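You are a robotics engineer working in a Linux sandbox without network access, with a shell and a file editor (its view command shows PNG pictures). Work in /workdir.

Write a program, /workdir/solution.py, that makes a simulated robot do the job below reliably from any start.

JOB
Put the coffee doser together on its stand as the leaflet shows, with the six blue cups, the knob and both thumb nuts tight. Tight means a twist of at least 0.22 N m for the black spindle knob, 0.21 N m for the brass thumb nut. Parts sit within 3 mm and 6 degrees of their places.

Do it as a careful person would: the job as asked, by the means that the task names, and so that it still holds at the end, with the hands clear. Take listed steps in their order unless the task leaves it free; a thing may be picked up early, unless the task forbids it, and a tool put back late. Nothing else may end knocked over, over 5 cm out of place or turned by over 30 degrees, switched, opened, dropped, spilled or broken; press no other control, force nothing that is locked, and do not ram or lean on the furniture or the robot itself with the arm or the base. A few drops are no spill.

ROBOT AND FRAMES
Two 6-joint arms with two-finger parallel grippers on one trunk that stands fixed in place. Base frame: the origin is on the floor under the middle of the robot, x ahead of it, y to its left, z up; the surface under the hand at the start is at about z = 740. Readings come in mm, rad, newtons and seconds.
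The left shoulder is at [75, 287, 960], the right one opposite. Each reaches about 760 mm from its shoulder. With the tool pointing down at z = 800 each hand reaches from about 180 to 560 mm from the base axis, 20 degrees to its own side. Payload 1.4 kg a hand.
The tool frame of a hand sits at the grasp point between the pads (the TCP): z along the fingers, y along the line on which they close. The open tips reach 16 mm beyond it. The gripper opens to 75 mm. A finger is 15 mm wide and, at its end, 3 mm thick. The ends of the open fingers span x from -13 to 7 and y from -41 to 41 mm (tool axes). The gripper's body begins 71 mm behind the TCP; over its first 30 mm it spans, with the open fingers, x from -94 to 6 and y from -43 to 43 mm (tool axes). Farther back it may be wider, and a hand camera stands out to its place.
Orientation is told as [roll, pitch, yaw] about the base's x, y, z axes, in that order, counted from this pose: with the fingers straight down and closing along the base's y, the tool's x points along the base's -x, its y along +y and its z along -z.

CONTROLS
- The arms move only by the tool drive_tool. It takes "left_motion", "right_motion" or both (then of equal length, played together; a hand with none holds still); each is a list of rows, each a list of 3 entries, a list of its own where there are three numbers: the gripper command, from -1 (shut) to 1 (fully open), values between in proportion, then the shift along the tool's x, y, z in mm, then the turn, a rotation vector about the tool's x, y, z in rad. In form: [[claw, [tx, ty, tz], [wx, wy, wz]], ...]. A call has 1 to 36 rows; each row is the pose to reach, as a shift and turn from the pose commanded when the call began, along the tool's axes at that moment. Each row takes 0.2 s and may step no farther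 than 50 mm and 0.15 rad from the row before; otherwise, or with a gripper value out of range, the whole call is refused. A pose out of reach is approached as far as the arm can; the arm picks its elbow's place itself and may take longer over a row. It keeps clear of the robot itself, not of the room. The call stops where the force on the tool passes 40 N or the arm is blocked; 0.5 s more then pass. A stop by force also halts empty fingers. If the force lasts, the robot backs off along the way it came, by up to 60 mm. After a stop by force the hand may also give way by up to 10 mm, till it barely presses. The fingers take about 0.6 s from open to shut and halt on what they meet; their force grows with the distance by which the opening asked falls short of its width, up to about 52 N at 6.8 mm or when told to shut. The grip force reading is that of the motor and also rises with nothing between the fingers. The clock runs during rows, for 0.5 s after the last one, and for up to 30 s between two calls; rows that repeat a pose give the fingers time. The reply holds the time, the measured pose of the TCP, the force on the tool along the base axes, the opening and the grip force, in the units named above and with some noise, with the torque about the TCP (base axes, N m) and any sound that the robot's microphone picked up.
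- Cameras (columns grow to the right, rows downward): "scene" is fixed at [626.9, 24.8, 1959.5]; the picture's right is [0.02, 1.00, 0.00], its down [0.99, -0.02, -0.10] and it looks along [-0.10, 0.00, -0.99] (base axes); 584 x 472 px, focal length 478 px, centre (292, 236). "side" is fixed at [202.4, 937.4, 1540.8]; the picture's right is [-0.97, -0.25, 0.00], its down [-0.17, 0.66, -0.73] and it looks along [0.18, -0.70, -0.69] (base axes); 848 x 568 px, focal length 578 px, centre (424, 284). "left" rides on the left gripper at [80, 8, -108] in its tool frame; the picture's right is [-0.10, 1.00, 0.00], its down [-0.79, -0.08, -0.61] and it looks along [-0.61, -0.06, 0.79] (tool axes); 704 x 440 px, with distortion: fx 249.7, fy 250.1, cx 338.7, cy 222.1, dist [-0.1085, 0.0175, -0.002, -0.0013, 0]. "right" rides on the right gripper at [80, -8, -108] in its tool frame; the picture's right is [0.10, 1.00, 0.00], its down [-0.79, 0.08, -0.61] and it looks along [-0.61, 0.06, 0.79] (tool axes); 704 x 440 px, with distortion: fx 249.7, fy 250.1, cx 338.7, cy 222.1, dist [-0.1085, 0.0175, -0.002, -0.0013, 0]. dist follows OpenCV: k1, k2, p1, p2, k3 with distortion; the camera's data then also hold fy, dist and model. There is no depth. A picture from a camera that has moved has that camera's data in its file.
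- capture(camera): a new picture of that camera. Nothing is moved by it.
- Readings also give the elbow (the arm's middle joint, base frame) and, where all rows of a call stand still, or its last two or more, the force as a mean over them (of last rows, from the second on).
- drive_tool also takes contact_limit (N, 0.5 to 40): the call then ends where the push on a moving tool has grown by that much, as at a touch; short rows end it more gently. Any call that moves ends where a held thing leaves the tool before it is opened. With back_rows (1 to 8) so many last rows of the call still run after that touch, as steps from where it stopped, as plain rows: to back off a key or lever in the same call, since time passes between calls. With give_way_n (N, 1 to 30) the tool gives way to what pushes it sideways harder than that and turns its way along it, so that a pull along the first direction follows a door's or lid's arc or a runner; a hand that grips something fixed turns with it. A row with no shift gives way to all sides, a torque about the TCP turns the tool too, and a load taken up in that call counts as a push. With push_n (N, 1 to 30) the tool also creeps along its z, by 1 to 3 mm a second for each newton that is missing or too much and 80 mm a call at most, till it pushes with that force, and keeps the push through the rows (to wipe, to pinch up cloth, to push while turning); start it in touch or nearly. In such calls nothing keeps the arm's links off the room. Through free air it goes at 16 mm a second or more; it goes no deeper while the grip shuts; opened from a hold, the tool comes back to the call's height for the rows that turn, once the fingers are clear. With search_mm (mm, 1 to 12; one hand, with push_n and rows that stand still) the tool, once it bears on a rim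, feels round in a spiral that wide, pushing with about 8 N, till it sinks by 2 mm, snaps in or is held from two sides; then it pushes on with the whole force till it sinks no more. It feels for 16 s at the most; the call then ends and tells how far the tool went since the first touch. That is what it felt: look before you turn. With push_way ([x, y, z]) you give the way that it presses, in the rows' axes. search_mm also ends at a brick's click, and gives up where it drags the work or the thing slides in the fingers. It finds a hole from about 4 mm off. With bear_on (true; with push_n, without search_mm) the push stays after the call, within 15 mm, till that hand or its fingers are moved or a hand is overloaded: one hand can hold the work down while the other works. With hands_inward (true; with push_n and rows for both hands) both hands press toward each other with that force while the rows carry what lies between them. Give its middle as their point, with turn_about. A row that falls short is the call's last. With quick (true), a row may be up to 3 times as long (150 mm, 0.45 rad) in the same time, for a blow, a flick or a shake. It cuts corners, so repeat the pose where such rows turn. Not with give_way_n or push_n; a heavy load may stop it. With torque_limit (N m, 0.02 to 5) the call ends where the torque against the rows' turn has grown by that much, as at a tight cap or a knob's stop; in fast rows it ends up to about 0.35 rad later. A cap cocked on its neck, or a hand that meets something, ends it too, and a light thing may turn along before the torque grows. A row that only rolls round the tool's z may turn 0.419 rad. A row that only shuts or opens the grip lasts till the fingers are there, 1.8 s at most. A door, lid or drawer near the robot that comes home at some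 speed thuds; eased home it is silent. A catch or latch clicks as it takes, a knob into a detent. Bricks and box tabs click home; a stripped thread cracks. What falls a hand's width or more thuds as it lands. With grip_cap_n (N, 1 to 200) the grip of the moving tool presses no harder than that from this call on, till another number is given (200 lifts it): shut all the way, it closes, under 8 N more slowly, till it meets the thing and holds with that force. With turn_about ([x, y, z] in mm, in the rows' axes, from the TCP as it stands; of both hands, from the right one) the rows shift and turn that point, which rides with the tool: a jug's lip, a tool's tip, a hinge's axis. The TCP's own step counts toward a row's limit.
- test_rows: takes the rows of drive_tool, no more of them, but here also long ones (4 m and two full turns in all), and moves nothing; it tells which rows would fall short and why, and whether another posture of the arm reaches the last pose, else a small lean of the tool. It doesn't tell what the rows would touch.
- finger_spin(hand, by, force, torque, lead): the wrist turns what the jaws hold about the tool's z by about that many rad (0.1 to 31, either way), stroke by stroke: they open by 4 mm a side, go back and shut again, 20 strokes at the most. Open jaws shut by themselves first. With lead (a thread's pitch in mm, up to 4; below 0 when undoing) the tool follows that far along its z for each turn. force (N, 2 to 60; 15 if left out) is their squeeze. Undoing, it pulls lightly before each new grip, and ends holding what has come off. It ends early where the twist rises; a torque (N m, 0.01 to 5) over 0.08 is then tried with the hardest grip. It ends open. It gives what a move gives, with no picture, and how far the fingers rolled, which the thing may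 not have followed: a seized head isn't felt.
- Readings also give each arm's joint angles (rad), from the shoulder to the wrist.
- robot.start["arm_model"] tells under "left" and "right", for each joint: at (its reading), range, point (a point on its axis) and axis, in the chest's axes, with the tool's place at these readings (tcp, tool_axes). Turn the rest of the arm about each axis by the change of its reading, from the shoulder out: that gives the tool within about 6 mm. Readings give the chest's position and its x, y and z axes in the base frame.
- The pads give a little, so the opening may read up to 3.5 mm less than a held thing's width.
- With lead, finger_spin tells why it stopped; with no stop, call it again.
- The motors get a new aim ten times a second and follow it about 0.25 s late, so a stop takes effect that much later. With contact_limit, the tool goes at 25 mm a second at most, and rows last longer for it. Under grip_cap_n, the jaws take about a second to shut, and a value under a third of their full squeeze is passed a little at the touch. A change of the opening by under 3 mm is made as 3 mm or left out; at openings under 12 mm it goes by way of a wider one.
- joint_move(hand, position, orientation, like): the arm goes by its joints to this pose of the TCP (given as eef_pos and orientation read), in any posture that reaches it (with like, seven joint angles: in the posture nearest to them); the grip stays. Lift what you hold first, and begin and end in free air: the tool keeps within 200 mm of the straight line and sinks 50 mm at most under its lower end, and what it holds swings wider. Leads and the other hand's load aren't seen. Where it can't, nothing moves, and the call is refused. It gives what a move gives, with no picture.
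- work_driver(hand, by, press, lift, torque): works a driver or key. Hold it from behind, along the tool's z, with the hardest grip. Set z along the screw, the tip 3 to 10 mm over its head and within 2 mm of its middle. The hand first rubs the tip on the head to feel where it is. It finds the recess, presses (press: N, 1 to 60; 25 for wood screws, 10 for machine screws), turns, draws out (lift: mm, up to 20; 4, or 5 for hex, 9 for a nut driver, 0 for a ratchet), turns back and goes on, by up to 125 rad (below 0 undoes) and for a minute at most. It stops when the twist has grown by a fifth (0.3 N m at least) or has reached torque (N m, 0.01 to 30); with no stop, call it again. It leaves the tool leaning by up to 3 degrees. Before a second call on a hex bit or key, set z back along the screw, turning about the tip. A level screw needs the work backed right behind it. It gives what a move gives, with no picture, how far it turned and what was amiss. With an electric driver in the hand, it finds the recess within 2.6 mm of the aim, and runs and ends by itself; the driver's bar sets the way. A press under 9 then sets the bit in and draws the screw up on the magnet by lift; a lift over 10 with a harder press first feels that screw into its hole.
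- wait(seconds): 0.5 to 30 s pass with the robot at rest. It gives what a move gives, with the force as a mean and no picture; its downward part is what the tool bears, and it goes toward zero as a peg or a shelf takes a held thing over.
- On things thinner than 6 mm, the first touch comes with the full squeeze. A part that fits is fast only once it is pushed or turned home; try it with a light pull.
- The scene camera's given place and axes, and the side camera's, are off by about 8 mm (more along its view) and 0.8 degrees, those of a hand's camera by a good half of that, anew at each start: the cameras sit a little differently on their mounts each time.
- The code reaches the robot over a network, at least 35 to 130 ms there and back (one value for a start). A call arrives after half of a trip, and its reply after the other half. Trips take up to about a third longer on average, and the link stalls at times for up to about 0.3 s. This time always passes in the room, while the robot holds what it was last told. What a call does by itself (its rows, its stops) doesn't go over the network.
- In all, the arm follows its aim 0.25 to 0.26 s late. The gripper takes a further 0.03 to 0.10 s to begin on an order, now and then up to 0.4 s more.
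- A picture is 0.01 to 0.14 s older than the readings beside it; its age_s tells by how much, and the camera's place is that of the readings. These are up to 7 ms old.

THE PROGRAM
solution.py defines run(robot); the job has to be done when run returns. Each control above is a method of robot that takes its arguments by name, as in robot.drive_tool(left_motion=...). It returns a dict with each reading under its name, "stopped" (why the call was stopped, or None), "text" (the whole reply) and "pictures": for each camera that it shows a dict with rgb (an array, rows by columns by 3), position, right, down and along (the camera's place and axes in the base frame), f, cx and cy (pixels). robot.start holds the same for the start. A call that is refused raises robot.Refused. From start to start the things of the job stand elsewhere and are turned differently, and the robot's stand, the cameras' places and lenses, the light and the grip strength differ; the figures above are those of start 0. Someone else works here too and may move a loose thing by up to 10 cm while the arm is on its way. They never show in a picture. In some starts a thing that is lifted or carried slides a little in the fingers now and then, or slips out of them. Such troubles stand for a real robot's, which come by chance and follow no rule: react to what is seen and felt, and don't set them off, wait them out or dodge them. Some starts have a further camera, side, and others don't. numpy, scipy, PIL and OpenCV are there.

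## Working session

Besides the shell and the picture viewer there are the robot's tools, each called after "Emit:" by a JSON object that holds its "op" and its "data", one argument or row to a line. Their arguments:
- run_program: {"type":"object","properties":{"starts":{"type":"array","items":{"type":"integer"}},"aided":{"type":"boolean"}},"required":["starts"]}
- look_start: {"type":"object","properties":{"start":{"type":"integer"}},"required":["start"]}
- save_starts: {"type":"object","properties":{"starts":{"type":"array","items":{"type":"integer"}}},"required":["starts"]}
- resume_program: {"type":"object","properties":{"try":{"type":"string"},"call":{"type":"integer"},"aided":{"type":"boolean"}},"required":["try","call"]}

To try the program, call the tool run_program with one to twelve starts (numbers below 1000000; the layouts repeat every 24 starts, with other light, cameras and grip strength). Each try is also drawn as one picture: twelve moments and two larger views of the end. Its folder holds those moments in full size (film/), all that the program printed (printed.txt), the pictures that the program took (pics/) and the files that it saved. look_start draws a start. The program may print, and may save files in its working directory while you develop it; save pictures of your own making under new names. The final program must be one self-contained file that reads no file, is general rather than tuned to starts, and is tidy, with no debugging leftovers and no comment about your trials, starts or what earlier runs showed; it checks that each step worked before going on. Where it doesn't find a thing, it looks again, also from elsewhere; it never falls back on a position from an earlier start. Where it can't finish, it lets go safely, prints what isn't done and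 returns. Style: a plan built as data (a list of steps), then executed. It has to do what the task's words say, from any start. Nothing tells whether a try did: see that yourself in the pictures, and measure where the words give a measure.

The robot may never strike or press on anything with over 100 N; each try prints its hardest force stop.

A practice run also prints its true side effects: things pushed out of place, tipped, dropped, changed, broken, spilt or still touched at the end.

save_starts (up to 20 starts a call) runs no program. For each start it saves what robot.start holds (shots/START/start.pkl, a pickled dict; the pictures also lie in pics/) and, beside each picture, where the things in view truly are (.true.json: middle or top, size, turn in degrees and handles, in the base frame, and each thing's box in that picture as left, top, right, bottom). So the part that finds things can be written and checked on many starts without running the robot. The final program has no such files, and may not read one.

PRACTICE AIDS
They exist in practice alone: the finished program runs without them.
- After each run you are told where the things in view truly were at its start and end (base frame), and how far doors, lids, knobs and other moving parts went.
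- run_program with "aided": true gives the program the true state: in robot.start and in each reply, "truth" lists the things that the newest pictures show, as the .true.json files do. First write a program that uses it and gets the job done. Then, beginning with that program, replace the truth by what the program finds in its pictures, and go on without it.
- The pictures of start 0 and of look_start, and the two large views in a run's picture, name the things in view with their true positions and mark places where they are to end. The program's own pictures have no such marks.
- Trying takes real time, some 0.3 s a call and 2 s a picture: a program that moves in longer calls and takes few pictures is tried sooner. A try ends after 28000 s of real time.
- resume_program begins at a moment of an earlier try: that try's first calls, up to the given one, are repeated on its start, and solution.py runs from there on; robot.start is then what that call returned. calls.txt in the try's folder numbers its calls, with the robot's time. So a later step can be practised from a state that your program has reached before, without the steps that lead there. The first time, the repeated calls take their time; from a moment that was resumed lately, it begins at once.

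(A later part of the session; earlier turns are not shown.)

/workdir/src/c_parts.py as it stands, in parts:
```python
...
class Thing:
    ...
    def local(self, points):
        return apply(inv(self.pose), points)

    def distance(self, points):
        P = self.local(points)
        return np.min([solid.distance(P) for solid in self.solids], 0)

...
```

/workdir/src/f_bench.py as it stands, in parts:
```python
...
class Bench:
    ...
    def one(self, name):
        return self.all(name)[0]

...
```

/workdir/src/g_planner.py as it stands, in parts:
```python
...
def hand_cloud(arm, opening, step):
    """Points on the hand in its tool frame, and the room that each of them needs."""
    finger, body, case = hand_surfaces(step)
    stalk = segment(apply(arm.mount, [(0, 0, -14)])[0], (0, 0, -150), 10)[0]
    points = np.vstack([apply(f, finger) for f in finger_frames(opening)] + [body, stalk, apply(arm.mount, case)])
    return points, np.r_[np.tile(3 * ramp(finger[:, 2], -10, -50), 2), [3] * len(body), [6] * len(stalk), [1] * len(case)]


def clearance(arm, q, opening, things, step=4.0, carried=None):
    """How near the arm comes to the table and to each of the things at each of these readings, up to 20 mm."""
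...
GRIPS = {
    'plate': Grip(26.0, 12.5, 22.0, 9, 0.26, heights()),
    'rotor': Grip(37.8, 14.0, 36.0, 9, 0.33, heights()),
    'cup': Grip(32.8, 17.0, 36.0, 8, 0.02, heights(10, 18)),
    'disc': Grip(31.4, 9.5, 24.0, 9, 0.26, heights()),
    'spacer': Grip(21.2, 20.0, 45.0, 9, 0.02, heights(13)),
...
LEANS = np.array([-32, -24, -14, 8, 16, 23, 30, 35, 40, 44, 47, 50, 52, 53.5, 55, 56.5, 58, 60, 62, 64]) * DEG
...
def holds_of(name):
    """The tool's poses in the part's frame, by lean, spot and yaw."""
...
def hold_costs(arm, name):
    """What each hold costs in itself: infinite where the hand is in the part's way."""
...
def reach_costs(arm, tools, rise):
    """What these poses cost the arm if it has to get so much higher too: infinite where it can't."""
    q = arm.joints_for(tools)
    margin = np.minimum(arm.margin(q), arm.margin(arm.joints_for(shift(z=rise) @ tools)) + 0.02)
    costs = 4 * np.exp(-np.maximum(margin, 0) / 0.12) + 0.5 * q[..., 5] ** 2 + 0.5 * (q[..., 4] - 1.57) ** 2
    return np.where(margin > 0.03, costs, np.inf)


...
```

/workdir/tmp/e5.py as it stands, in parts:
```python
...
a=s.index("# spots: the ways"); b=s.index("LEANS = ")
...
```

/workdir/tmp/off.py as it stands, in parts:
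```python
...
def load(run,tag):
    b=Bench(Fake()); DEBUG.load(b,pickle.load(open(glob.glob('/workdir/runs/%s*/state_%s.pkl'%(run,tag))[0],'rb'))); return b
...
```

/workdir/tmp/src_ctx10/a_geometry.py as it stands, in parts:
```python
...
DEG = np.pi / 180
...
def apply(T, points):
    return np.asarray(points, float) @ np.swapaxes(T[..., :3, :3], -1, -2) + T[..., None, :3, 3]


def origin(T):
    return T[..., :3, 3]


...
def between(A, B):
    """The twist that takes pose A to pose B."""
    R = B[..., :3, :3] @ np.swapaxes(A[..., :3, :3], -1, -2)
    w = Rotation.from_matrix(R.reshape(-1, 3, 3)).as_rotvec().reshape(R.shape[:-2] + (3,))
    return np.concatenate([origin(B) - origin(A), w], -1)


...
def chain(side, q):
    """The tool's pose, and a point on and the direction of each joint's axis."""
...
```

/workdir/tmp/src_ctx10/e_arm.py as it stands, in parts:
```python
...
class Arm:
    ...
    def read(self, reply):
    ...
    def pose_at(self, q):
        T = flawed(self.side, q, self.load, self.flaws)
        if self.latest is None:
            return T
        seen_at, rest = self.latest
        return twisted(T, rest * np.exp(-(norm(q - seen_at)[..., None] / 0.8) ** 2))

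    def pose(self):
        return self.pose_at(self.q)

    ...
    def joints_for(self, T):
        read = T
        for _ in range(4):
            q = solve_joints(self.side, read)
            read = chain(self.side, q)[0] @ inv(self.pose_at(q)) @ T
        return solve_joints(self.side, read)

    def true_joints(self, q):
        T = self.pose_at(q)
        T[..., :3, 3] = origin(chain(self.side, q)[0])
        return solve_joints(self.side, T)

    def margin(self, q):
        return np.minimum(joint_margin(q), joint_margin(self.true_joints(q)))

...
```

Emit:
{"op": "run_program", "data": {
  "starts": [210,204,217,258,252,253,262,244,245,249,241,243],
  "aided": true
}}

```text
start 210: the program ran to its end; ended at 757 s after 374 calls; force stops 0; side effects: none; picture: runs/040_start210/film.png
truly, at the start (base frame, mm): white wear plate middle [631.0, 321.0, 751.0], turned -72.0 degrees; cup rotor middle [427.0, 256.0, 758.0], turned -83.0 degrees; blue dosing cup middle [420.0, -406.0, 762.0], turned 170.0 degrees; blue dosing cup middle [487.0, -319.0, 762.0], turned -3.0 degrees; blue dosing cup middle [372.0, -21.0, 762.0], turned -111.0 degrees; blue dosing cup middle [570.0, -407.0, 762.0], turned -73.0 degrees; blue dosing cup middle [349.0, -286.0, 762.0], turned -142.0 degrees; blue dosing cup middle [412.0, -118.0, 762.0], turned 15.0 degrees; gold top disc middle [529.0, 462.0, 752.0], turned -99.0 degrees; black spacer middle [403.0, 128.0, 762.0], turned -152.0 degrees; black spacer middle [441.0, 74.0, 762.0], turned -117.0 degrees; hopper bridge middle [588.0, -125.0, 746.0], turned 1.0 degrees; clear hopper middle [628.0, -235.0, 788.0], turned -90.0 degrees; hopper lid middle [784.0, -313.0, 755.0], turned -62.0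 degrees; black spindle knob middle [702.0, 78.0, 751.0], turned 84.0 degrees; brass thumb nut middle [310.0, -21.0, 747.0], turned 166.0 degrees
truly, at the end (base frame, mm): white wear plate middle [568.0, 55.0, 796.0], turned -90.0 degrees; cup rotor middle [568.0, 55.0, 813.0], turned -90.0 degrees; blue dosing cup middle [542.0, 10.0, 817.0], turned -129.0 degrees; blue dosing cup middle [594.0, 10.0, 817.0], turned 37.0 degrees; blue dosing cup middle [620.0, 55.0, 817.0], turned -72.0 degrees; blue dosing cup middle [542.0, 100.0, 817.0], turned -33.0 degrees; blue dosing cup middle [516.0, 55.0, 817.0], turned -111.0 degrees; blue dosing cup middle [593.0, 100.0, 817.0], turned 36.0 degrees; gold top disc middle [568.0, 55.0, 843.0], turned -150.0 degrees; black spacer middle [620.0, -42.0, 821.0], turned -171.0 degrees; black spacer middle [620.0, 152.0, 821.0], turned -107.0 degrees; hopper bridge middle [588.0, -125.0, 746.0], turned 1.0 degrees; clear hopper middle [628.0, -235.0, 788.0], turned -90.0 degrees; hopper lid middle [784.0, -313.0, 755.0], turned -62.0 degrees; black spindle knob middle [702.0, 78.0, 751.0], turned 84.0 degrees; brass thumb nut middle [310.0, -21.0, 747.0], turned 166.0 degrees
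Trouble: the cup is not where it was
Trouble: no hand can take the knob to its place
Trouble: no hand can take the knob to its place
Trouble: no hand can take the knob to its place
Trouble: no hand can take the knob to its place
Trouble: no hand can take the knob to its place
Trouble: no hand can take the knob to its place
Not done: put on the knob
Not done: screw down the knob
Not done: put on the bridge
Not done: put on the nut
Not done: screw down the nut
Not done: put on the nut
Not done: screw down the nut
Not done: put on the hopper
Not done: put on the lid
END t 757.4 calls 374 cpu 133.461533871

start 204: the program ran to its end; ended at 2083 s after 748 calls; force stops 0; side effects: none; picture: runs/040_start204/film.png
truly, at the start (base frame, mm): white wear plate middle [608.0, 250.0, 751.0], turned -70.0 degrees; cup rotor middle [396.0, 248.0, 758.0], turned -96.0 degrees; blue dosing cup middle [342.0, -43.0, 762.0], turned -15.0 degrees; blue dosing cup middle [353.0, -281.0, 762.0], turned -28.0 degrees; blue dosing cup middle [442.0, -410.0, 762.0], turned 9.0 degrees; blue dosing cup middle [520.0, -458.0, 762.0], turned -6.0 degrees; blue dosing cup middle [491.0, -329.0, 762.0], turned 13.0 degrees; blue dosing cup middle [705.0, -189.0, 762.0], turned -64.0 degrees; gold top disc middle [473.0, 447.0, 752.0], turned 86.0 degrees; black spacer middle [338.0, 133.0, 762.0], turned 66.0 degrees; black spacer middle [339.0, 32.0, 762.0], turned -147.0 degrees; hopper bridge middle [543.0, -167.0, 746.0], turned -2.0 degrees; clear hopper middle [628.0, -285.0, 788.0], turned -90.0 degrees; hopper lid middle [678.0, -437.0, 755.0], turned 135.0 degrees; black spindle knob middle [418.0, -77.0, 751.0], turned 59.0 degrees; brass thumb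 nut middle [419.0, 0.0, 747.0], turned -115.0 degrees
truly, at the end (base frame, mm): white wear plate middle [568.0, 5.0, 796.0], turned -90.0 degrees; cup rotor middle [568.0, 5.0, 813.0], turned -90.0 degrees; blue dosing cup middle [620.0, 5.0, 817.0], turned 24.0 degrees; blue dosing cup middle [594.0, 50.0, 817.0], turned -9.0 degrees; blue dosing cup middle [542.0, 50.0, 817.0], turned 57.0 degrees; blue dosing cup middle [594.0, -40.0, 817.0], turned 44.0 degrees; blue dosing cup middle [542.0, -40.0, 817.0], turned 51.0 degrees; blue dosing cup middle [516.0, 5.0, 817.0], turned -24.0 degrees; gold top disc middle [568.0, 5.0, 843.0], turned 29.0 degrees; black spacer middle [620.0, -92.0, 821.0], turned 36.0 degrees; black spacer middle [620.0, 102.0, 821.0], turned -120.0 degrees; hopper bridge middle [620.0, 5.0, 849.0], turned 90.0 degrees; clear hopper middle [620.0, 5.0, 883.0], turned -55.0 degrees; hopper lid middle [620.0, 5.0, 934.0], turned 174.0 degrees; black spindle knob middle [568.0, 5.0, 866.0], turned 46.0 degrees; brass thumb nut middle [620.0, 102.0, 862.0], turned -130.0 degrees
END t 2082.9 calls 748 cpu 150.418151758

start 217: the program ran to its end; ended at 1904 s after 663 calls; force stops 0; side effects: none; picture: runs/040_start217/film.png
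truly, at the start (base frame, mm): white wear plate middle [556.0, 313.0, 751.0], turned 179.0 degrees; cup rotor middle [347.0, 288.0, 758.0], turned -96.0 degrees; blue dosing cup middle [397.0, 2.0, 762.0], turned 63.0 degrees; blue dosing cup middle [324.0, -308.0, 762.0], turned 24.0 degrees; blue dosing cup middle [657.0, -194.0, 762.0], turned 146.0 degrees; blue dosing cup middle [401.0, -387.0, 762.0], turned -119.0 degrees; blue dosing cup middle [681.0, -74.0, 762.0], turned 116.0 degrees; blue dosing cup middle [357.0, -137.0, 762.0], turned 98.0 degrees; gold top disc middle [436.0, 502.0, 752.0], turned -99.0 degrees; black spacer middle [302.0, -106.0, 762.0], turned 38.0 degrees; black spacer middle [297.0, 95.0, 762.0], turned -161.0 degrees; hopper bridge middle [503.0, -78.0, 746.0], turned 0.0 degrees; clear hopper middle [640.0, 24.0, 782.0], turned -66.0 degrees; hopper lid middle [498.0, -305.0, 755.0], turned -136.0 degrees; black spindle knob middle [332.0, 44.0, 751.0], turned 2.0 degrees; brass thumb nut middle [313.0, -48.0, 747.0], turned 58.0 degrees
truly, at the end (base frame, mm): white wear plate middle [518.0, 105.0, 796.0], turned -91.0 degrees; cup rotor middle [518.0, 105.0, 813.0], turned -90.0 degrees; blue dosing cup middle [570.0, 105.0, 817.0], turned 95.0 degrees; blue dosing cup middle [492.0, 60.0, 817.0], turned 28.0 degrees; blue dosing cup middle [492.0, 150.0, 817.0], turned 166.0 degrees; blue dosing cup middle [544.0, 60.0, 817.0], turned -68.0 degrees; blue dosing cup middle [466.0, 105.0, 817.0], turned 127.0 degrees; blue dosing cup middle [544.0, 150.0, 817.0], turned 130.0 degrees; gold top disc middle [518.0, 105.0, 843.0], turned -150.0 degrees; black spacer middle [570.0, 202.0, 821.0], turned 82.0 degrees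; black spacer middle [570.0, 8.0, 821.0], turned 169.0 degrees; hopper bridge middle [570.0, 105.0, 849.0], turned -90.0 degrees; clear hopper middle [570.0, 105.0, 883.0], turned -77.0 degrees; hopper lid middle [571.0, 105.0, 934.0], turned -95.0 degrees; black spindle knob middle [518.0, 105.0, 866.0], turned 0.0 degrees; brass thumb nut middle [570.0, 202.0, 862.0], turned 69.0 degrees
END t 1903.6 calls 663 cpu 191.021196333

start 258: the program ran to its end; ended at 792 s after 393 calls; force stops 0; side effects: none; picture: runs/040_start258/film.png
truly, at the start (base frame, mm): white wear plate middle [631.0, 321.0, 751.0], turned -72.0 degrees; cup rotor middle [427.0, 256.0, 758.0], turned -83.0 degrees; blue dosing cup middle [420.0, -406.0, 762.0], turned 170.0 degrees; blue dosing cup middle [487.0, -319.0, 762.0], turned -3.0 degrees; blue dosing cup middle [372.0, -21.0, 762.0], turned -111.0 degrees; blue dosing cup middle [570.0, -407.0, 762.0], turned -73.0 degrees; blue dosing cup middle [349.0, -286.0, 762.0], turned -142.0 degrees; blue dosing cup middle [412.0, -118.0, 762.0], turned 15.0 degrees; gold top disc middle [529.0, 462.0, 752.0], turned -99.0 degrees; black spacer middle [403.0, 128.0, 762.0], turned -152.0 degrees; black spacer middle [441.0, 74.0, 762.0], turned -117.0 degrees; hopper bridge middle [588.0, -125.0, 746.0], turned 1.0 degrees; clear hopper middle [628.0, -235.0, 788.0], turned -90.0 degrees; hopper lid middle [784.0, -313.0, 755.0], turned -62.0 degrees; black spindle knob middle [702.0, 78.0, 751.0], turned 84.0 degrees; brass thumb nut middle [310.0, -21.0, 747.0], turned 166.0 degrees
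truly, at the end (base frame, mm): white wear plate middle [568.0, 55.0, 796.0], turned -89.0 degrees; cup rotor middle [568.0, 55.0, 813.0], turned -89.0 degrees; blue dosing cup middle [542.0, 100.0, 817.0], turned -138.0 degrees; blue dosing cup middle [594.0, 11.0, 817.0], turned 38.0 degrees; blue dosing cup middle [620.0, 56.0, 817.0], turned -71.0 degrees; blue dosing cup middle [542.0, 10.0, 817.0], turned -34.0 degrees; blue dosing cup middle [516.0, 54.0, 817.0], turned -111.0 degrees; blue dosing cup middle [594.0, 101.0, 817.0], turned 36.0 degrees; gold top disc middle [568.0, 55.0, 843.0], turned -149.0 degrees; black spacer middle [620.0, -42.0, 821.0], turned -170.0 degrees; black spacer middle [620.0, 152.0, 821.0], turned -106.0 degrees; hopper bridge middle [588.0, -125.0, 746.0], turned 1.0 degrees; clear hopper middle [628.0, -235.0, 788.0], turned -90.0 degrees; hopper lid middle [784.0, -313.0, 755.0], turned -62.0 degrees; black spindle knob middle [702.0, 78.0, 751.0], turned 84.0 degrees; brass thumb nut middle [310.0, -21.0, 747.0], turned 166.0 degrees
Trouble: the plate is not where it was
Trouble: no hand can take the knob to its place
Trouble: no hand can take the knob to its place
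Trouble: no hand can take the knob to its place
Trouble: no hand can take the knob to its place
Trouble: no hand can take the knob to its place
Trouble: no hand can take the knob to its place
Not done: put on the knob
Not done: screw down the knob
Not done: put on the bridge
Not done: put on the nut
Not done: screw down the nut
Not done: put on the nut
Not done: screw down the nut
Not done: put on the hopper
Not done: put on the lid
END t 792.2 calls 393 cpu 137.296123134

start 252: the program ran to its end; ended at 2040 s after 724 calls; force stops 0; side effects: none; picture: runs/040_start252/film.png
truly, at the start (base frame, mm): white wear plate middle [608.0, 250.0, 751.0], turned -70.0 degrees; cup rotor middle [396.0, 248.0, 758.0], turned -96.0 degrees; blue dosing cup middle [342.0, -43.0, 762.0], turned -15.0 degrees; blue dosing cup middle [353.0, -281.0, 762.0], turned -28.0 degrees; blue dosing cup middle [442.0, -410.0, 762.0], turned 9.0 degrees; blue dosing cup middle [520.0, -458.0, 762.0], turned -6.0 degrees; blue dosing cup middle [491.0, -329.0, 762.0], turned 13.0 degrees; blue dosing cup middle [705.0, -189.0, 762.0], turned -64.0 degrees; gold top disc middle [473.0, 447.0, 752.0], turned 86.0 degrees; black spacer middle [338.0, 133.0, 762.0], turned 66.0 degrees; black spacer middle [339.0, 32.0, 762.0], turned -147.0 degrees; hopper bridge middle [543.0, -167.0, 746.0], turned -2.0 degrees; clear hopper middle [628.0, -285.0, 788.0], turned -90.0 degrees; hopper lid middle [678.0, -437.0, 755.0], turned 135.0 degrees; black spindle knob middle [418.0, -77.0, 751.0], turned 59.0 degrees; brass thumb nut middle [419.0, 0.0, 747.0], turned -115.0 degrees
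truly, at the end (base frame, mm): white wear plate middle [568.0, 5.0, 796.0], turned -90.0 degrees; cup rotor middle [568.0, 5.0, 813.0], turned -90.0 degrees; blue dosing cup middle [620.0, 5.0, 817.0], turned 25.0 degrees; blue dosing cup middle [594.0, 50.0, 817.0], turned 2.0 degrees; blue dosing cup middle [542.0, 50.0, 817.0], turned 58.0 degrees; blue dosing cup middle [594.0, -40.0, 817.0], turned 44.0 degrees; blue dosing cup middle [542.0, -40.0, 817.0], turned 42.0 degrees; blue dosing cup middle [516.0, 5.0, 817.0], turned -23.0 degrees; gold top disc middle [568.0, 5.0, 843.0], turned 29.0 degrees; black spacer middle [620.0, -92.0, 821.0], turned 34.0 degrees; black spacer middle [620.0, 102.0, 821.0], turned -136.0 degrees; hopper bridge middle [621.0, 5.0, 849.0], turned 90.0 degrees; clear hopper middle [621.0, 5.0, 883.0], turned -63.0 degrees; hopper lid middle [621.0, 6.0, 934.0], turned 175.0 degrees; black spindle knob middle [568.0, 5.0, 866.0], turned 46.0 degrees; brass thumb nut middle [620.0, 102.0, 862.0], turned -130.0 degrees
END t 2040.4 calls 724 cpu 144.424113859

start 253: the program ran to its end; ended at 2185 s after 791 calls; force stops 0; side effects: none; picture: runs/040_start253/film.png
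truly, at the start (base frame, mm): white wear plate middle [669.0, 275.0, 751.0], turned -86.0 degrees; cup rotor middle [399.0, 181.0, 758.0], turned 180.0 degrees; blue dosing cup middle [398.0, -244.0, 762.0], turned 123.0 degrees; blue dosing cup middle [477.0, -350.0, 762.0], turned 141.0 degrees; blue dosing cup middle [611.0, -463.0, 762.0], turned -18.0 degrees; blue dosing cup middle [447.0, -30.0, 762.0], turned 87.0 degrees; blue dosing cup middle [465.0, -286.0, 762.0], turned 123.0 degrees; blue dosing cup middle [362.0, -384.0, 762.0], turned -59.0 degrees; gold top disc middle [423.0, 388.0, 752.0], turned -105.0 degrees; black spacer middle [420.0, 74.0, 762.0], turned -73.0 degrees; black spacer middle [370.0, -23.0, 762.0], turned 13.0 degrees; hopper bridge middle [537.0, -172.0, 746.0], turned -3.0 degrees; clear hopper middle [628.0, -285.0, 788.0], turned -90.0 degrees; hopper lid middle [745.0, -430.0, 755.0], turned 32.0 degrees; black spindle knob middle [393.0, -102.0, 751.0], turned -180.0 degrees; brass thumb nut middle [363.0, 24.0, 747.0], turned 80.0 degrees
truly, at the end (base frame, mm): white wear plate middle [568.0, 5.0, 796.0], turned -91.0 degrees; cup rotor middle [568.0, 5.0, 813.0], turned 150.0 degrees; blue dosing cup middle [594.0, 50.0, 817.0], turned 153.0 degrees; blue dosing cup middle [542.0, 50.0, 817.0], turned 179.0 degrees; blue dosing cup middle [516.0, 5.0, 817.0], turned 32.0 degrees; blue dosing cup middle [620.0, 5.0, 817.0], turned 116.0 degrees; blue dosing cup middle [594.0, -40.0, 817.0], turned 152.0 degrees; blue dosing cup middle [542.0, -40.0, 817.0], turned -11.0 degrees; gold top disc middle [568.0, 5.0, 843.0], turned -151.0 degrees; black spacer middle [620.0, 102.0, 821.0], turned -64.0 degrees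; black spacer middle [620.0, -92.0, 821.0], turned 3.0 degrees; hopper bridge middle [620.0, 5.0, 849.0], turned 90.0 degrees; clear hopper middle [621.0, 4.0, 883.0], turned -55.0 degrees; hopper lid middle [621.0, 4.0, 934.0], turned 71.0 degrees; black spindle knob middle [568.0, 5.0, 866.0], turned 155.0 degrees; brass thumb nut middle [620.0, 102.0, 862.0], turned 61.0 degrees
END t 2185.1 calls 791 cpu 154.595009148

start 262: the program ran to its end; ended at 2369 s after 843 calls; force stops 1, the hardest at 40 N; side effects: none; picture: runs/040_start262/film.png
truly, at the start (base frame, mm): white wear plate middle [608.0, 400.0, 751.0], turned -70.0 degrees; cup rotor middle [423.0, 370.0, 758.0], turned -78.0 degrees; blue dosing cup middle [440.0, 62.0, 762.0], turned -179.0 degrees; blue dosing cup middle [503.0, -289.0, 762.0], turned -2.0 degrees; blue dosing cup middle [427.0, -274.0, 762.0], turned -41.0 degrees; blue dosing cup middle [765.0, -141.0, 762.0], turned -141.0 degrees; blue dosing cup middle [500.0, -203.0, 762.0], turned -49.0 degrees; blue dosing cup middle [342.0, -46.0, 762.0], turned -156.0 degrees; gold top disc middle [503.0, 562.0, 752.0], turned -92.0 degrees; black spacer middle [408.0, -104.0, 762.0], turned -123.0 degrees; black spacer middle [325.0, -130.0, 762.0], turned -145.0 degrees; hopper bridge middle [562.0, -24.0, 746.0], turned -1.0 degrees; clear hopper middle [628.0, -135.0, 788.0], turned -90.0 degrees; hopper lid middle [672.0, -257.0, 755.0], turned 104.0 degrees; black spindle knob middle [380.0, 86.0, 751.0], turned -150.0 degrees; brass thumb nut middle [367.0, 167.0, 747.0], turned -176.0 degrees
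truly, at the end (base frame, mm): white wear plate middle [568.0, 156.0, 796.0], turned -90.0 degrees; cup rotor middle [568.0, 155.0, 813.0], turned -90.0 degrees; blue dosing cup middle [620.0, 156.0, 817.0], turned -161.0 degrees; blue dosing cup middle [542.0, 110.0, 817.0], turned 37.0 degrees; blue dosing cup middle [541.0, 200.0, 817.0], turned 17.0 degrees; blue dosing cup middle [516.0, 155.0, 817.0], turned -112.0 degrees; blue dosing cup middle [594.0, 110.0, 817.0], turned -20.0 degrees; blue dosing cup middle [594.0, 201.0, 817.0], turned -137.0 degrees; gold top disc middle [568.0, 156.0, 843.0], turned -150.0 degrees; black spacer middle [620.0, 58.0, 821.0], turned -104.0 degrees; black spacer middle [620.0, 252.0, 821.0], turned -106.0 degrees; hopper bridge middle [620.0, 155.0, 849.0], turned -90.0 degrees; clear hopper middle [620.0, 154.0, 883.0], turned -66.0 degrees; hopper lid middle [620.0, 154.0, 934.0], turned 173.0 degrees; black spindle knob middle [568.0, 155.0, 866.0], turned -142.0 degrees; brass thumb nut middle [620.0, 58.0, 862.0], turned 152.0 degrees
Trouble: the right arm was stopped: stopped in row 11 (right hand): the force on the tool passed its limit at 40 N (the readings are from after the stop); the commanded pose is now the measured one
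END t 2369.4 calls 843 cpu 217.971974662

start 244: the program ran to its end; ended at 1954 s after 687 calls; force stops 0; side effects: none; picture: runs/040_start244/film.png
truly, at the start (base frame, mm): white wear plate middle [592.0, 466.0, 751.0], turned -76.0 degrees; cup rotor middle [372.0, 413.0, 758.0], turned -82.0 degrees; blue dosing cup middle [597.0, -180.0, 762.0], turned -64.0 degrees; blue dosing cup middle [331.0, -164.0, 762.0], turned -91.0 degrees; blue dosing cup middle [295.0, 47.0, 762.0], turned -93.0 degrees; blue dosing cup middle [336.0, -28.0, 762.0], turned 170.0 degrees; blue dosing cup middle [355.0, 48.0, 762.0], turned 118.0 degrees; blue dosing cup middle [421.0, -275.0, 762.0], turned 2.0 degrees; gold top disc middle [440.0, 588.0, 752.0], turned -89.0 degrees; black spacer middle [407.0, 73.0, 762.0], turned 171.0 degrees; black spacer middle [348.0, 147.0, 762.0], turned -109.0 degrees; hopper bridge middle [503.0, 22.0, 746.0], turned 0.0 degrees; clear hopper middle [578.0, -85.0, 788.0], turned -90.0 degrees; hopper lid middle [582.0, -264.0, 755.0], turned -1.0 degrees; black spindle knob middle [660.0, 305.0, 751.0], turned -75.0 degrees; brass thumb nut middle [297.0, 180.0, 747.0], turned -139.0 degrees
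truly, at the end (base frame, mm): white wear plate middle [518.0, 206.0, 796.0], turned -90.0 degrees; cup rotor middle [518.0, 205.0, 813.0], turned -89.0 degrees; blue dosing cup middle [493.0, 160.0, 817.0], turned -35.0 degrees; blue dosing cup middle [491.0, 250.0, 817.0], turned -41.0 degrees; blue dosing cup middle [543.0, 250.0, 817.0], turned -72.0 degrees; blue dosing cup middle [570.0, 205.0, 817.0], turned -149.0 degrees; blue dosing cup middle [544.0, 160.0, 817.0], turned 119.0 degrees; blue dosing cup middle [466.0, 204.0, 817.0], turned 43.0 degrees; gold top disc middle [518.0, 205.0, 843.0], turned -150.0 degrees; black spacer middle [570.0, 108.0, 821.0], turned 161.0 degrees; black spacer middle [570.0, 302.0, 821.0], turned -88.0 degrees; hopper bridge middle [570.0, 205.0, 849.0], turned -90.0 degrees; clear hopper middle [570.0, 205.0, 883.0], turned -79.0 degrees; hopper lid middle [570.0, 205.0, 934.0], turned 80.0 degrees; black spindle knob middle [518.0, 205.0, 866.0], turned -100.0 degrees; brass thumb nut middle [570.0, 108.0, 862.0], turned -148.0 degrees
Trouble: the left arm was stopped: stopped in row 4 (left hand): the held thing left the tool; the commanded pose is now the measured one
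END t 1953.6 calls 687 cpu 213.77614261099998

start 245: the program ran to its end; ended at 1974 s after 724 calls; force stops 0; side effects: none; picture: runs/040_start245/film.png
truly, at the start (base frame, mm): white wear plate middle [558.0, 250.0, 751.0], turned -70.0 degrees; cup rotor middle [380.0, 218.0, 758.0], turned -85.0 degrees; blue dosing cup middle [411.0, -472.0, 762.0], turned -53.0 degrees; blue dosing cup middle [346.0, -254.0, 762.0], turned 154.0 degrees; blue dosing cup middle [511.0, -434.0, 762.0], turned 96.0 degrees; blue dosing cup middle [379.0, -49.0, 762.0], turned -144.0 degrees; blue dosing cup middle [301.0, -335.0, 762.0], turned 146.0 degrees; blue dosing cup middle [628.0, -392.0, 762.0], turned 162.0 degrees; gold top disc middle [481.0, 416.0, 752.0], turned -94.0 degrees; black spacer middle [651.0, 14.0, 762.0], turned 114.0 degrees; black spacer middle [409.0, -311.0, 762.0], turned 32.0 degrees; hopper bridge middle [508.0, -184.0, 746.0], turned 2.0 degrees; clear hopper middle [578.0, -285.0, 788.0], turned -90.0 degrees; hopper lid middle [674.0, -489.0, 755.0], turned 137.0 degrees; black spindle knob middle [302.0, -110.0, 751.0], turned -173.0 degrees; brass thumb nut middle [296.0, 6.0, 747.0], turned -65.0 degrees
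truly, at the end (base frame, mm): white wear plate middle [518.0, 5.0, 796.0], turned -89.0 degrees; cup rotor middle [518.0, 5.0, 813.0], turned -90.0 degrees; blue dosing cup middle [544.0, -40.0, 817.0], turned 25.0 degrees; blue dosing cup middle [544.0, 51.0, 817.0], turned 174.0 degrees; blue dosing cup middle [492.0, 51.0, 817.0], turned 146.0 degrees; blue dosing cup middle [570.0, 5.0, 817.0], turned -104.0 degrees; blue dosing cup middle [466.0, 5.0, 817.0], turned -125.0 degrees; blue dosing cup middle [492.0, -40.0, 817.0], turned -160.0 degrees; gold top disc middle [518.0, 5.0, 843.0], turned -150.0 degrees; black spacer middle [570.0, 102.0, 821.0], turned 113.0 degrees; black spacer middle [570.0, -92.0, 821.0], turned 62.0 degrees; hopper bridge middle [570.0, 5.0, 849.0], turned 90.0 degrees; clear hopper middle [571.0, 5.0, 883.0], turned -72.0 degrees; hopper lid middle [571.0, 5.0, 934.0], turned -174.0 degrees; black spindle knob middle [518.0, 5.0, 866.0], turned -143.0 degrees; brass thumb nut middle [570.0, 102.0, 862.0], turned -62.0 degrees
END t 1974.4 calls 724 cpu 161.84499848800002

start 249: the program ran to its end; ended at 1925 s after 668 calls; force stops 0; side effects: none; picture: runs/040_start249/film.png
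truly, at the start (base frame, mm): white wear plate middle [508.0, 350.0, 751.0], turned -70.0 degrees; cup rotor middle [274.0, 209.0, 758.0], turned 164.0 degrees; blue dosing cup middle [288.0, 37.0, 762.0], turned 71.0 degrees; blue dosing cup middle [493.0, -286.0, 762.0], turned 3.0 degrees; blue dosing cup middle [336.0, -122.0, 762.0], turned 52.0 degrees; blue dosing cup middle [609.0, 1.0, 762.0], turned 2.0 degrees; blue dosing cup middle [622.0, -217.0, 762.0], turned 141.0 degrees; blue dosing cup middle [372.0, -247.0, 762.0], turned 36.0 degrees; gold top disc middle [504.0, 506.0, 752.0], turned -92.0 degrees; black spacer middle [332.0, -25.0, 762.0], turned -140.0 degrees; black spacer middle [295.0, -311.0, 762.0], turned -35.0 degrees; hopper bridge middle [531.0, -81.0, 746.0], turned -176.0 degrees; clear hopper middle [528.0, -185.0, 788.0], turned -90.0 degrees; hopper lid middle [361.0, -405.0, 755.0], turned 16.0 degrees; black spindle knob middle [253.0, -41.0, 751.0], turned -178.0 degrees; brass thumb nut middle [634.0, 191.0, 747.0], turned 91.0 degrees
truly, at the end (base frame, mm): white wear plate middle [468.0, 105.0, 796.0], turned -90.0 degrees; cup rotor middle [468.0, 105.0, 813.0], turned -150.0 degrees; blue dosing cup middle [520.0, 105.0, 817.0], turned 121.0 degrees; blue dosing cup middle [494.0, 60.0, 817.0], turned 43.0 degrees; blue dosing cup middle [494.0, 150.0, 817.0], turned 71.0 degrees; blue dosing cup middle [416.0, 105.0, 817.0], turned -9.0 degrees; blue dosing cup middle [442.0, 60.0, 817.0], turned -180.0 degrees; blue dosing cup middle [442.0, 150.0, 817.0], turned 75.0 degrees; gold top disc middle [468.0, 105.0, 843.0], turned -150.0 degrees; black spacer middle [520.0, 202.0, 821.0], turned -110.0 degrees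; black spacer middle [520.0, 8.0, 821.0], turned -55.0 degrees; hopper bridge middle [520.0, 106.0, 849.0], turned 90.0 degrees; clear hopper middle [521.0, 105.0, 883.0], turned -69.0 degrees; hopper lid middle [521.0, 106.0, 934.0], turned 95.0 degrees; black spindle knob middle [468.0, 105.0, 866.0], turned -152.0 degrees; brass thumb nut middle [520.0, 8.0, 862.0], turned 57.0 degrees
END t 1924.9 calls 668 cpu 197.692275564

start 241: the program ran to its end; ended at 1871 s after 666 calls; force stops 0; side effects: none; picture: runs/040_start241/film.png
truly, at the start (base frame, mm): white wear plate middle [556.0, 313.0, 751.0], turned 179.0 degrees; cup rotor middle [347.0, 288.0, 758.0], turned -96.0 degrees; blue dosing cup middle [397.0, 2.0, 762.0], turned 63.0 degrees; blue dosing cup middle [324.0, -308.0, 762.0], turned 24.0 degrees; blue dosing cup middle [657.0, -194.0, 762.0], turned 146.0 degrees; blue dosing cup middle [401.0, -387.0, 762.0], turned -119.0 degrees; blue dosing cup middle [681.0, -74.0, 762.0], turned 116.0 degrees; blue dosing cup middle [357.0, -137.0, 762.0], turned 98.0 degrees; gold top disc middle [436.0, 502.0, 752.0], turned -99.0 degrees; black spacer middle [302.0, -106.0, 762.0], turned 38.0 degrees; black spacer middle [297.0, 95.0, 762.0], turned -161.0 degrees; hopper bridge middle [503.0, -78.0, 746.0], turned 0.0 degrees; clear hopper middle [640.0, 24.0, 782.0], turned -66.0 degrees; hopper lid middle [498.0, -305.0, 755.0], turned -136.0 degrees; black spindle knob middle [332.0, 44.0, 751.0], turned 2.0 degrees; brass thumb nut middle [313.0, -48.0, 747.0], turned 58.0 degrees
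truly, at the end (base frame, mm): white wear plate middle [518.0, 106.0, 796.0], turned -90.0 degrees; cup rotor middle [518.0, 105.0, 813.0], turned -90.0 degrees; blue dosing cup middle [570.0, 105.0, 817.0], turned 93.0 degrees; blue dosing cup middle [492.0, 60.0, 817.0], turned 25.0 degrees; blue dosing cup middle [492.0, 150.0, 817.0], turned 165.0 degrees; blue dosing cup middle [544.0, 60.0, 817.0], turned -68.0 degrees; blue dosing cup middle [466.0, 105.0, 817.0], turned 127.0 degrees; blue dosing cup middle [544.0, 150.0, 817.0], turned 128.0 degrees; gold top disc middle [518.0, 105.0, 843.0], turned -150.0 degrees; black spacer middle [570.0, 202.0, 821.0], turned 79.0 degrees; black spacer middle [570.0, 8.0, 821.0], turned 168.0 degrees; hopper bridge middle [570.0, 105.0, 849.0], turned -90.0 degrees; clear hopper middle [570.0, 105.0, 883.0], turned -81.0 degrees; hopper lid middle [571.0, 105.0, 934.0], turned -96.0 degrees; black spindle knob middle [518.0, 105.0, 866.0], turned 0.0 degrees; brass thumb nut middle [570.0, 202.0, 862.0], turned 65.0 degrees
END t 1870.7 calls 666 cpu 145.9094752

start 243: the program ran to its end; ended at 1824 s after 633 calls; force stops 0; side effects: none; picture: runs/040_start243/film.png
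truly, at the start (base frame, mm): white wear plate middle [508.0, 406.0, 751.0], turned -71.0 degrees; cup rotor middle [316.0, 348.0, 758.0], turned -84.0 degrees; blue dosing cup middle [419.0, -168.0, 762.0], turned -123.0 degrees; blue dosing cup middle [316.0, -20.0, 762.0], turned -56.0 degrees; blue dosing cup middle [425.0, -363.0, 762.0], turned -116.0 degrees; blue dosing cup middle [305.0, -365.0, 762.0], turned 106.0 degrees; blue dosing cup middle [253.0, -36.0, 762.0], turned -161.0 degrees; blue dosing cup middle [297.0, 105.0, 762.0], turned -128.0 degrees; gold top disc middle [411.0, 529.0, 752.0], turned -93.0 degrees; black spacer middle [309.0, 43.0, 762.0], turned 1.0 degrees; black spacer middle [305.0, -280.0, 762.0], turned -139.0 degrees; hopper bridge middle [472.0, -36.0, 746.0], turned 1.0 degrees; clear hopper middle [615.0, -204.0, 782.0], turned 59.0 degrees; hopper lid middle [523.0, -367.0, 755.0], turned 91.0 degrees; black spindle knob middle [340.0, 186.0, 751.0], turned -154.0 degrees; brass thumb nut middle [256.0, 198.0, 747.0], turned -43.0 degrees
truly, at the end (base frame, mm): white wear plate middle [468.0, 155.0, 796.0], turned -90.0 degrees; cup rotor middle [468.0, 155.0, 813.0], turned -150.0 degrees; blue dosing cup middle [442.0, 200.0, 817.0], turned -94.0 degrees; blue dosing cup middle [520.0, 155.0, 817.0], turned -17.0 degrees; blue dosing cup middle [441.0, 110.0, 817.0], turned -67.0 degrees; blue dosing cup middle [416.0, 155.0, 817.0], turned -154.0 degrees; blue dosing cup middle [494.0, 110.0, 817.0], turned -122.0 degrees; blue dosing cup middle [494.0, 200.0, 817.0], turned -108.0 degrees; gold top disc middle [468.0, 155.0, 843.0], turned -150.0 degrees; black spacer middle [520.0, 252.0, 821.0], turned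 40.0 degrees; black spacer middle [520.0, 58.0, 821.0], turned -121.0 degrees; hopper bridge middle [520.0, 155.0, 849.0], turned -90.0 degrees; clear hopper middle [521.0, 155.0, 883.0], turned 87.0 degrees; hopper lid middle [521.0, 156.0, 934.0], turned 140.0 degrees; black spindle knob middle [468.0, 155.0, 866.0], turned 173.0 degrees; brass thumb nut middle [520.0, 58.0, 862.0], turned -115.0 degrees
Trouble: the disc is not where it was
END t 1823.7 calls 633 cpu 141.626285873
```

```bash
cd /workdir; cat > tmp/d7.py <<'EOF'
exec(open('/workdir/tmp/off.py').read())
for run in sys.argv[1:]:
    b=load(run,'ready'); part=b.one('knob'); arm=b.arms[0]; S=b.one('stand')
    print(run,origin(S.pose),origin(part.pose),'rel',S.local([origin(part.pose)]))
    H=holds_of('knob'); T=part.pose@H
    q=arm.joints_for(T); rc=reach_costs(arm,T,25); own=hold_costs(arm,'knob')
    ok=np.isfinite(rc+own)
    g=np.full(rc.shape,-99.); g[ok]=clearance(arm,q[ok],50,[S])[:,1]
    tb=np.full(rc.shape,-99.); tb[ok]=clearance(arm,q[ok],50,[S])[:,0]
    for li in range(8,len(LEANS)):
        if not ok[li].any(): 
            i=np.unravel_index(np.argmax(arm.margin(q[li])),q[li].shape[:-1]); print('lean %.1f unreachable; best margin %.3f q3 %.3f true %.3f'%(LEANS[li]/DEG,arm.margin(q[li])[i],q[li][i][2],arm.true_joints(q[li][i])[2]), 'own ok',np.isfinite(own[li]).sum()); continue
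        i=np.unravel_index(np.argmax(np.minimum(g[li],tb[li]+3)),g[li].shape)
        P,room=hand_cloud(arm,50,4.0); L=S.local(apply(T[li][i],P)); out=[]
        for k,so in enumerate(S.solids):
            d=so.distance(L)-room; j=d.argmin()
            if d[j]<3: out.append('s%d %.1f tool%s'%(k,d[j],P[j].round().astype(int).tolist()))
        print('lean %.1f'%(LEANS[li]/DEG),GRIPS['knob'].spots[i[0]][3::2],i[1]*10,'gap %.1f table %.1f q3 %.2f true %.2f'%(g[li][i],tb[li][i],q[li][i][2],arm.true_joints(q[li][i])[2]),out,'err',between(chain(1.,q[li][i])[0],T[li][i])*[1,1,1,1e3,1e3,1e3])
EOF
python3 tmp/d7.py 040_start210 040_start258
```

```text
040_start210 [573.5   55.53 740.  ] [707.19  79.31 740.  ] rel [[133.84  22.92  -0.  ]]
lean 40.0 unreachable; best margin -0.108 q3 0.240 true 0.816 own ok 180
lean 44.0 unreachable; best margin -0.108 q3 0.240 true 0.799 own ok 180
lean 47.0 unreachable; best margin -0.108 q3 0.240 true 0.783 own ok 180
lean 50.0 unreachable; best margin -0.108 q3 0.240 true 0.766 own ok 180
lean 52.0 unreachable; best margin -0.108 q3 0.240 true 0.754 own ok 180
lean 53.5 (9, 6.7) 330 gap -0.4 table 14.8 q3 0.50 true 0.82 ['s2 -0.4 tool[8, -40, -41]'] err [ -5.92  -0.43  14.14 -21.3  -89.92  38.5 ]
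lean 55.0 (9, 6.7) 330 gap -1.5 table 10.3 q3 0.61 true 0.87 ['s0 -1.3 tool[109, -1, -125]', 's2 -1.5 tool[8, -40, -41]', 's9 2.1 tool[8, 32, -101]'] err [ -6.11  -0.36  14.69 -22.01 -89.57  38.45]
lean 56.5 (9, 0) 340 gap -5.8 table 5.8 q3 0.71 true 0.93 ['s0 -5.8 tool[109, -1, -125]', 's2 -4.8 tool[75, -4, -120]', 's9 -0.5 tool[8, 45, -101]'] err [ -6.44  -0.5   15.4  -24.42 -89.99  38.1 ]
lean 58.0 (9, 3.3) 330 gap -6.7 table 1.3 q3 0.75 true 0.95 ['s0 -6.7 tool[106, -1, -127]', 's2 -3.9 tool[8, -40, -41]', 's9 -0.8 tool[-25, 24, -126]'] err [ -6.55   0.06  15.39 -21.62 -87.81  38.55]
lean 60.0 (9, 3.3) 330 gap -6.2 table -4.7 q3 0.83 true 1.00 ['s0 -6.2 tool[88, 21, -108]', 's2 -5.1 tool[8, -40, -41]', 's9 -2.4 tool[-25, 24, -126]'] err [ -6.94   0.19  15.98 -22.56 -87.18  38.41]
lean 62.0 (9, 0) 340 gap -7.2 table -10.6 q3 0.92 true 1.06 ['s0 -7.2 tool[86, 9, -125]', 's2 -5.5 tool[8, -38, -45]', 's7 1.4 tool[8, 39, -87]', 's9 -4.4 tool[3, 41, -101]'] err [ -7.6   -0.13  17.04 -27.29 -88.28  37.62]
lean 64.0 (9, 0) 310 gap -12.4 table -16.5 q3 0.50 true 0.79 ['s2 -5.5 tool[8, -46, -51]', 's9 -6.6 tool[-17, -16, -120]'] err [ -7.51   1.85  12.69  -8.01 -80.06  38.78]
040_start258 [544.52  51.06 740.  ] [678.1  75.3 740. ] rel [[133.83  22.86  -0.  ]]
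lean 40.0 unreachable; best margin -0.108 q3 0.240 true 0.817 own ok 180
lean 44.0 unreachable; best margin -0.108 q3 0.240 true 0.799 own ok 180
lean 47.0 unreachable; best margin -0.108 q3 0.240 true 0.783 own ok 180
lean 50.0 unreachable; best margin -0.108 q3 0.240 true 0.766 own ok 180
lean 52.0 unreachable; best margin -0.108 q3 0.240 true 0.753 own ok 180
lean 53.5 (9, 0) 340 gap -6.1 table 16.0 q3 0.49 true 0.81 ['s2 -6.1 tool[77, -6, -120]', 's9 2.2 tool[8, 45, -101]'] err [-35.89  -4.4   14.4  -20.79 -91.74  37.81]
lean 55.0 (9, 6.7) 330 gap -1.5 table 11.7 q3 0.60 true 0.86 ['s0 0.1 tool[109, -3, -127]', 's2 -1.5 tool[8, -40, -41]', 's9 2.1 tool[8, 32, -101]'] err [-35.97  -4.1   14.7  -19.87 -90.57  38.16]
lean 56.5 (9, 3.3) 330 gap -4.5 table 7.1 q3 0.66 true 0.90 ['s0 -4.5 tool[109, -3, -127]', 's2 -2.7 tool[8, -40, -41]', 's9 -1.7 tool[-25, 24, -138]'] err [-36.11  -3.77  14.87 -18.74 -89.38  38.44]
lean 58.0 (9, 3.3) 330 gap -6.6 table 2.6 q3 0.74 true 0.94 ['s0 -6.6 tool[99, 3, -116]', 's2 -3.9 tool[8, -40, -41]', 's9 -0.9 tool[-25, 24, -126]'] err [-36.35  -3.69  15.31 -19.27 -88.86  38.43]
lean 60.0 (9, 0) 340 gap -6.8 table -3.5 q3 0.85 true 1.01 ['s0 -6.8 tool[91, 19, -112]', 's2 -5.8 tool[77, -6, -120]', 's9 -2.5 tool[3, 41, -101]'] err [-36.9   -4.09  16.34 -23.41 -89.5   37.74]
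lean 62.0 (9, 0) 340 gap -6.5 table -9.5 q3 0.91 true 1.05 ['s0 -6.5 tool[90, 19, -122]', 's2 -5.8 tool[75, -7, -122]', 's7 1.4 tool[8, 39, -87]', 's9 -4.3 tool[3, 41, -101]'] err [-37.33  -3.96  16.85 -24.22 -88.82  37.62]
lean 64.0 (9, 3.3) 340 gap -11.7 table -15.5 q3 0.97 true 1.09 ['s0 -11.7 tool[86, 7, -127]', 's2 -7.7 tool[55, 4, -135]', 's7 -1.8 tool[8, 39, -87]', 's9 -3.0 tool[8, 45, -101]'] err [-37.93  -4.08  17.45 -26.65 -88.82  37.09]
```

```bash
cd /workdir; grep -n -B28 -A22 "^Trouble" runs/040_start262/log.txt | cut -c1-220
```

```text
575-   twist 0.44 0.25 yaw -43.0 [-12.  -12.8   7.6  22.5 -31.3 -40.5] [-0.9 -0.7  8.7 -8.9  1.9 -2. ] 26.7
576-   twist 0.37 0.27 yaw -45.4 [-13.2   1.1  -7.8  23.4 -34.6 -43.4] [-0.9 -0.7  8.7 -8.9  1.9 -2. ] 26.7
577-   twist 0.35 0.22 yaw -48.3 [-11.7  13.2  -5.3  15.7 -27.6 -38.4] [-0.9 -0.7  8.7 -8.9  1.9 -2. ] 26.7
578-   twist 0.32 0.21 yaw -51.0 [ -9.9  16.2 -11.4  20.4 -22.2 -36.7] [-0.9 -0.7  8.7 -8.9  1.9 -2. ] 26.7
579-   twist 0.2 0.14 yaw -54.0 [ -9.1  15.2  -7.2  13.4 -15.  -30.2] [-0.9 -0.7  8.7 -8.9  1.9 -2. ] 26.7
580-   twist 0.12 0.02 yaw -57.0 [ -8.8  11.8   3.4  -0.8 -11.1 -18.3] [-0.9 -0.7  8.7 -8.9  1.9 -2. ] 26.4
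581-   twist 0.13 0.06 yaw -59.3 [ -9.2  17.6 -11.9  15.9 -14.7 -21.9] [-0.9 -0.7  8.7 -8.9  1.9 -2. ] 26.4
582-   look#737 l d [ 0.1 -0.7 -0.2] [-0.6  0.4 -0.6] dis0.54 bri0.69 cup0.46 cup0.52 kno0.49 nut0.69 spa0.86
583-   height 0.0 seen [-0.1 -0.2 -0.2] [ 0.2 -0.6  0.7 -8.6 -2.8 -0. ]
584-   tight [([620.0, 58.0, 862.0], 152.0, 0)]
585-== state s19 call 739 t 2084.6
586-** pick hopper [ 414.  -522.3  740. ] right cost 5.8 lean 64 yaw -40 -> 59 [-19.3  34.5  79.4] to [637.  158.8 842. ] tilt 0 -> 0 t 2085
587-   look#744 r d [-0.1 -0.2 -0.4] [3.4 4.2 0.8] hop0.74
588-   look#746 r d [-0.1  0.2  0.3] [0.1 0.3 0.2] hop0.62
589-   settle [-1.2  0.4  0.2  5.5  4.2  1.5]
590-   gap 6.1 55.8
591-   slide 0.5561447870292073 0.6035845949503178 [ -0.9  -0.5   0.5 -28.6  -5.2 -11.4]
592-   look#751 r d [0.1 0.  0.2] [ 0.3 -0.9  0. ] hop0.61
593-   hold [ 4.1  0.5 -0.2 16.5 40.5 -2.3]
594-   slide 0.3688255150373028 0.6215945031977501 [ -1.1   3.   -0.4  61.8 -20.8   4. ]
595-   SLID
596-   look#754 r d [-0.1 -0.  -0.3] [-0.8 -0.7  0.6] dis0.80 bri0.63 cup0.80 cup0.77 kno0.57 nut0.71 hop0.63
597-   wide 0.3030073544443987 0.6669935648856458
598-   look#757 r d [-8.1 -5.9 -1.9] [ 2.7 -8.8 -1.4] dis0.76 bri0.65 cup0.76 kno0.52 nut0.66 hop0.64
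599-   slid [  2.   -0.6   0.5 -38.   46.   -4.8]
600-   look#759 r d [-0.5  0.2  0.6] [ 1.2 -1.   1.3] dis0.75 bri0.65 cup0.78 kno0.54 nut0.65 hop0.62
601-   stuck 0 [ -7.9  -3.3  12.8  14.7 -26.6   6.5] [0. 0.] [-6.1, -4.6, 5.5] 5.8
602-   [760 drive_tool] stops so far: 1, the hardest at 40 N | stopped in row 11 (right hand): the force on the tool passed its limit at 40 N (the readings are from after the stop); the commanded pose is now the measured
603:Trouble: the right arm was stopped: stopped in row 11 (right hand): the force on the tool passed its limit at 40 N (the readings are from after the stop); the commanded pose is now the measured one
604-   [761 joint_move] stops so far: 1, the hardest at 40 N
605-   [762 drive_tool] stops so far: 1, the hardest at 40 N
606-   [763 drive_tool] stops so far: 1, the hardest at 40 N
607-   [764 joint_move] stops so far: 1, the hardest at 40 N
608-   [766 drive_tool] stops so far: 1, the hardest at 40 N
609-   look#767 r d [0.1 0.  0.2] [ 0.6 -0.9 -0.1] hop0.53
610-   [768 drive_tool] stops so far: 1, the hardest at 40 N
611-   look#769 r d [-0.  -0.   0.1] [-0.1 -0.1 -0. ] hop0.58
612-   slid [  0.7   0.7   0.  -13.7  11.7   0.2]
613-   [770 drive_tool] stops so far: 1, the hardest at 40 N
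614-   down [ 0.7 -0.5  0.3 -1.7 -4.6 -2.3]
615-   [771 drive_tool] stops so far: 1, the hardest at 40 N
616-   [772 drive_tool] stops so far: 1, the hardest at 40 N
617-   [773 drive_tool] stops so far: 1, the hardest at 40 N
618-   look#774 r d [-0. -0. -2.] [-0.9 -2.  -0.2] hop0.72
619-   [775 drive_tool] stops so far: 1, the hardest at 40 N
620-   find holder [(2.19, [641.7, -131.8, 740.0], 0)]
621-** pick hopper [ 621.5 -520.8  740. ] right cost 5.9 lean 64 yaw -20 -> 59 [-19.3  34.5  79.4] to [637.  158.8 842. ] tilt 0 -> 0 t 2191
622-   [778 drive_tool] stops so far: 1, the hardest at 40 N
623-   look#779 r d [ 0. -0.  1.] [-1.6 -3.   0.1] hop0.70
624-   [780 drive_tool] stops so far: 1, the hardest at 40 N
625-   look#781 r d [0.3 0.4 0.2] [1.6 1.3 1.3] hop0.55
```

```bash
cd /workdir; cat > tmp/q5.py <<'EOF'
exec(open('/workdir/tmp/off.py').read())
rows=[]
for d in sorted(glob.glob('/workdir/runs/0[234]*/state_ready.pkl')):
    run=d.split('/')[-2]; s=int(run.split('start')[1])
    try: b=load(run,'ready')
    except Exception as e: continue
    q=np.array([0.3,0.8,0.9,0.9,1.57,0.])
    rows.append((s%24,s,run[:3],*[(between(chain(a.side,q)[0],a.pose_at(q))[3:]*1e3).round().tolist() for a in b.arms]))
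seen=set()
for r in sorted(rows):
    if r[1] not in seen: print(*r); seen.add(r[1])
EOF
python3 tmp/q5.py
```

```text
0 0 023 [-2.0, -49.0, 9.0] [-55.0, 26.0, 53.0]
0 216 036 [1.0, -48.0, 16.0] [-53.0, 23.0, 59.0]
1 1 023 [47.0, -10.0, 6.0] [2.0, 43.0, 24.0]
1 217 036 [49.0, -9.0, 9.0] [4.0, 41.0, 22.0]
1 241 040 [47.0, -13.0, -4.0] [3.0, 42.0, 13.0]
2 194 028 [-41.0, 10.0, 53.0] [-1.0, 10.0, -18.0]
3 195 028 [27.0, -33.0, 5.0] [13.0, -13.0, -13.0]
3 243 040 [28.0, -32.0, -18.0] [12.0, -15.0, -34.0]
4 196 028 [-40.0, -31.0, 30.0] [2.0, 41.0, -50.0]
4 244 040 [-38.0, -31.0, 42.0] [2.0, 38.0, -31.0]
5 197 028 [-25.0, 64.0, 11.0] [-23.0, 10.0, 9.0]
5 245 040 [-24.0, 69.0, -1.0] [-22.0, 9.0, -14.0]
6 198 028 [24.0, 9.0, 24.0] [-30.0, 41.0, 4.0]
7 223 038 [28.0, 40.0, 7.0] [-37.0, 49.0, 64.0]
8 224 038 [-15.0, -48.0, -4.0] [37.0, -33.0, -25.0]
9 201 028 [59.0, -25.0, -74.0] [-38.0, 13.0, 8.0]
9 249 040 [58.0, -23.0, -79.0] [-33.0, 14.0, 5.0]
10 202 028 [19.0, 7.0, -50.0] [5.0, 39.0, 5.0]
11 227 038 [11.0, 34.0, 33.0] [12.0, 33.0, -26.0]
12 204 028 [4.0, 45.0, -14.0] [-18.0, 10.0, -23.0]
12 252 040 [2.0, 50.0, 4.0] [-18.0, 11.0, -5.0]
13 229 038 [2.0, 80.0, 12.0] [12.0, -29.0, -39.0]
13 253 040 [4.0, 79.0, 10.0] [11.0, -29.0, -39.0]
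14 206 028 [25.0, -7.0, -51.0] [5.0, -0.0, 30.0]
15 231 038 [-14.0, 6.0, -7.0] [-13.0, -4.0, 9.0]
16 232 038 [-51.0, -17.0, 16.0] [13.0, -44.0, 47.0]
17 233 038 [-34.0, -32.0, 27.0] [33.0, -6.0, -48.0]
18 210 036 [-15.0, -102.0, 37.0] [-11.0, 53.0, 6.0]
18 258 040 [-15.0, -103.0, 36.0] [-11.0, 51.0, 9.0]
19 19 023 [41.0, -18.0, -35.0] [13.0, -9.0, 9.0]
19 211 028 [38.0, -21.0, -40.0] [12.0, -11.0, 8.0]
20 212 028 [12.0, 48.0, 58.0] [35.0, -20.0, 25.0]
21 237 038 [5.0, -71.0, -34.0] [-12.0, 19.0, -21.0]
22 214 028 [-38.0, -32.0, 19.0] [-45.0, 47.0, 36.0]
22 262 040 [-42.0, -29.0, -8.0] [-46.0, 50.0, 6.0]
23 239 038 [-13.0, 23.0, 43.0] [19.0, -17.0, 13.0]
```

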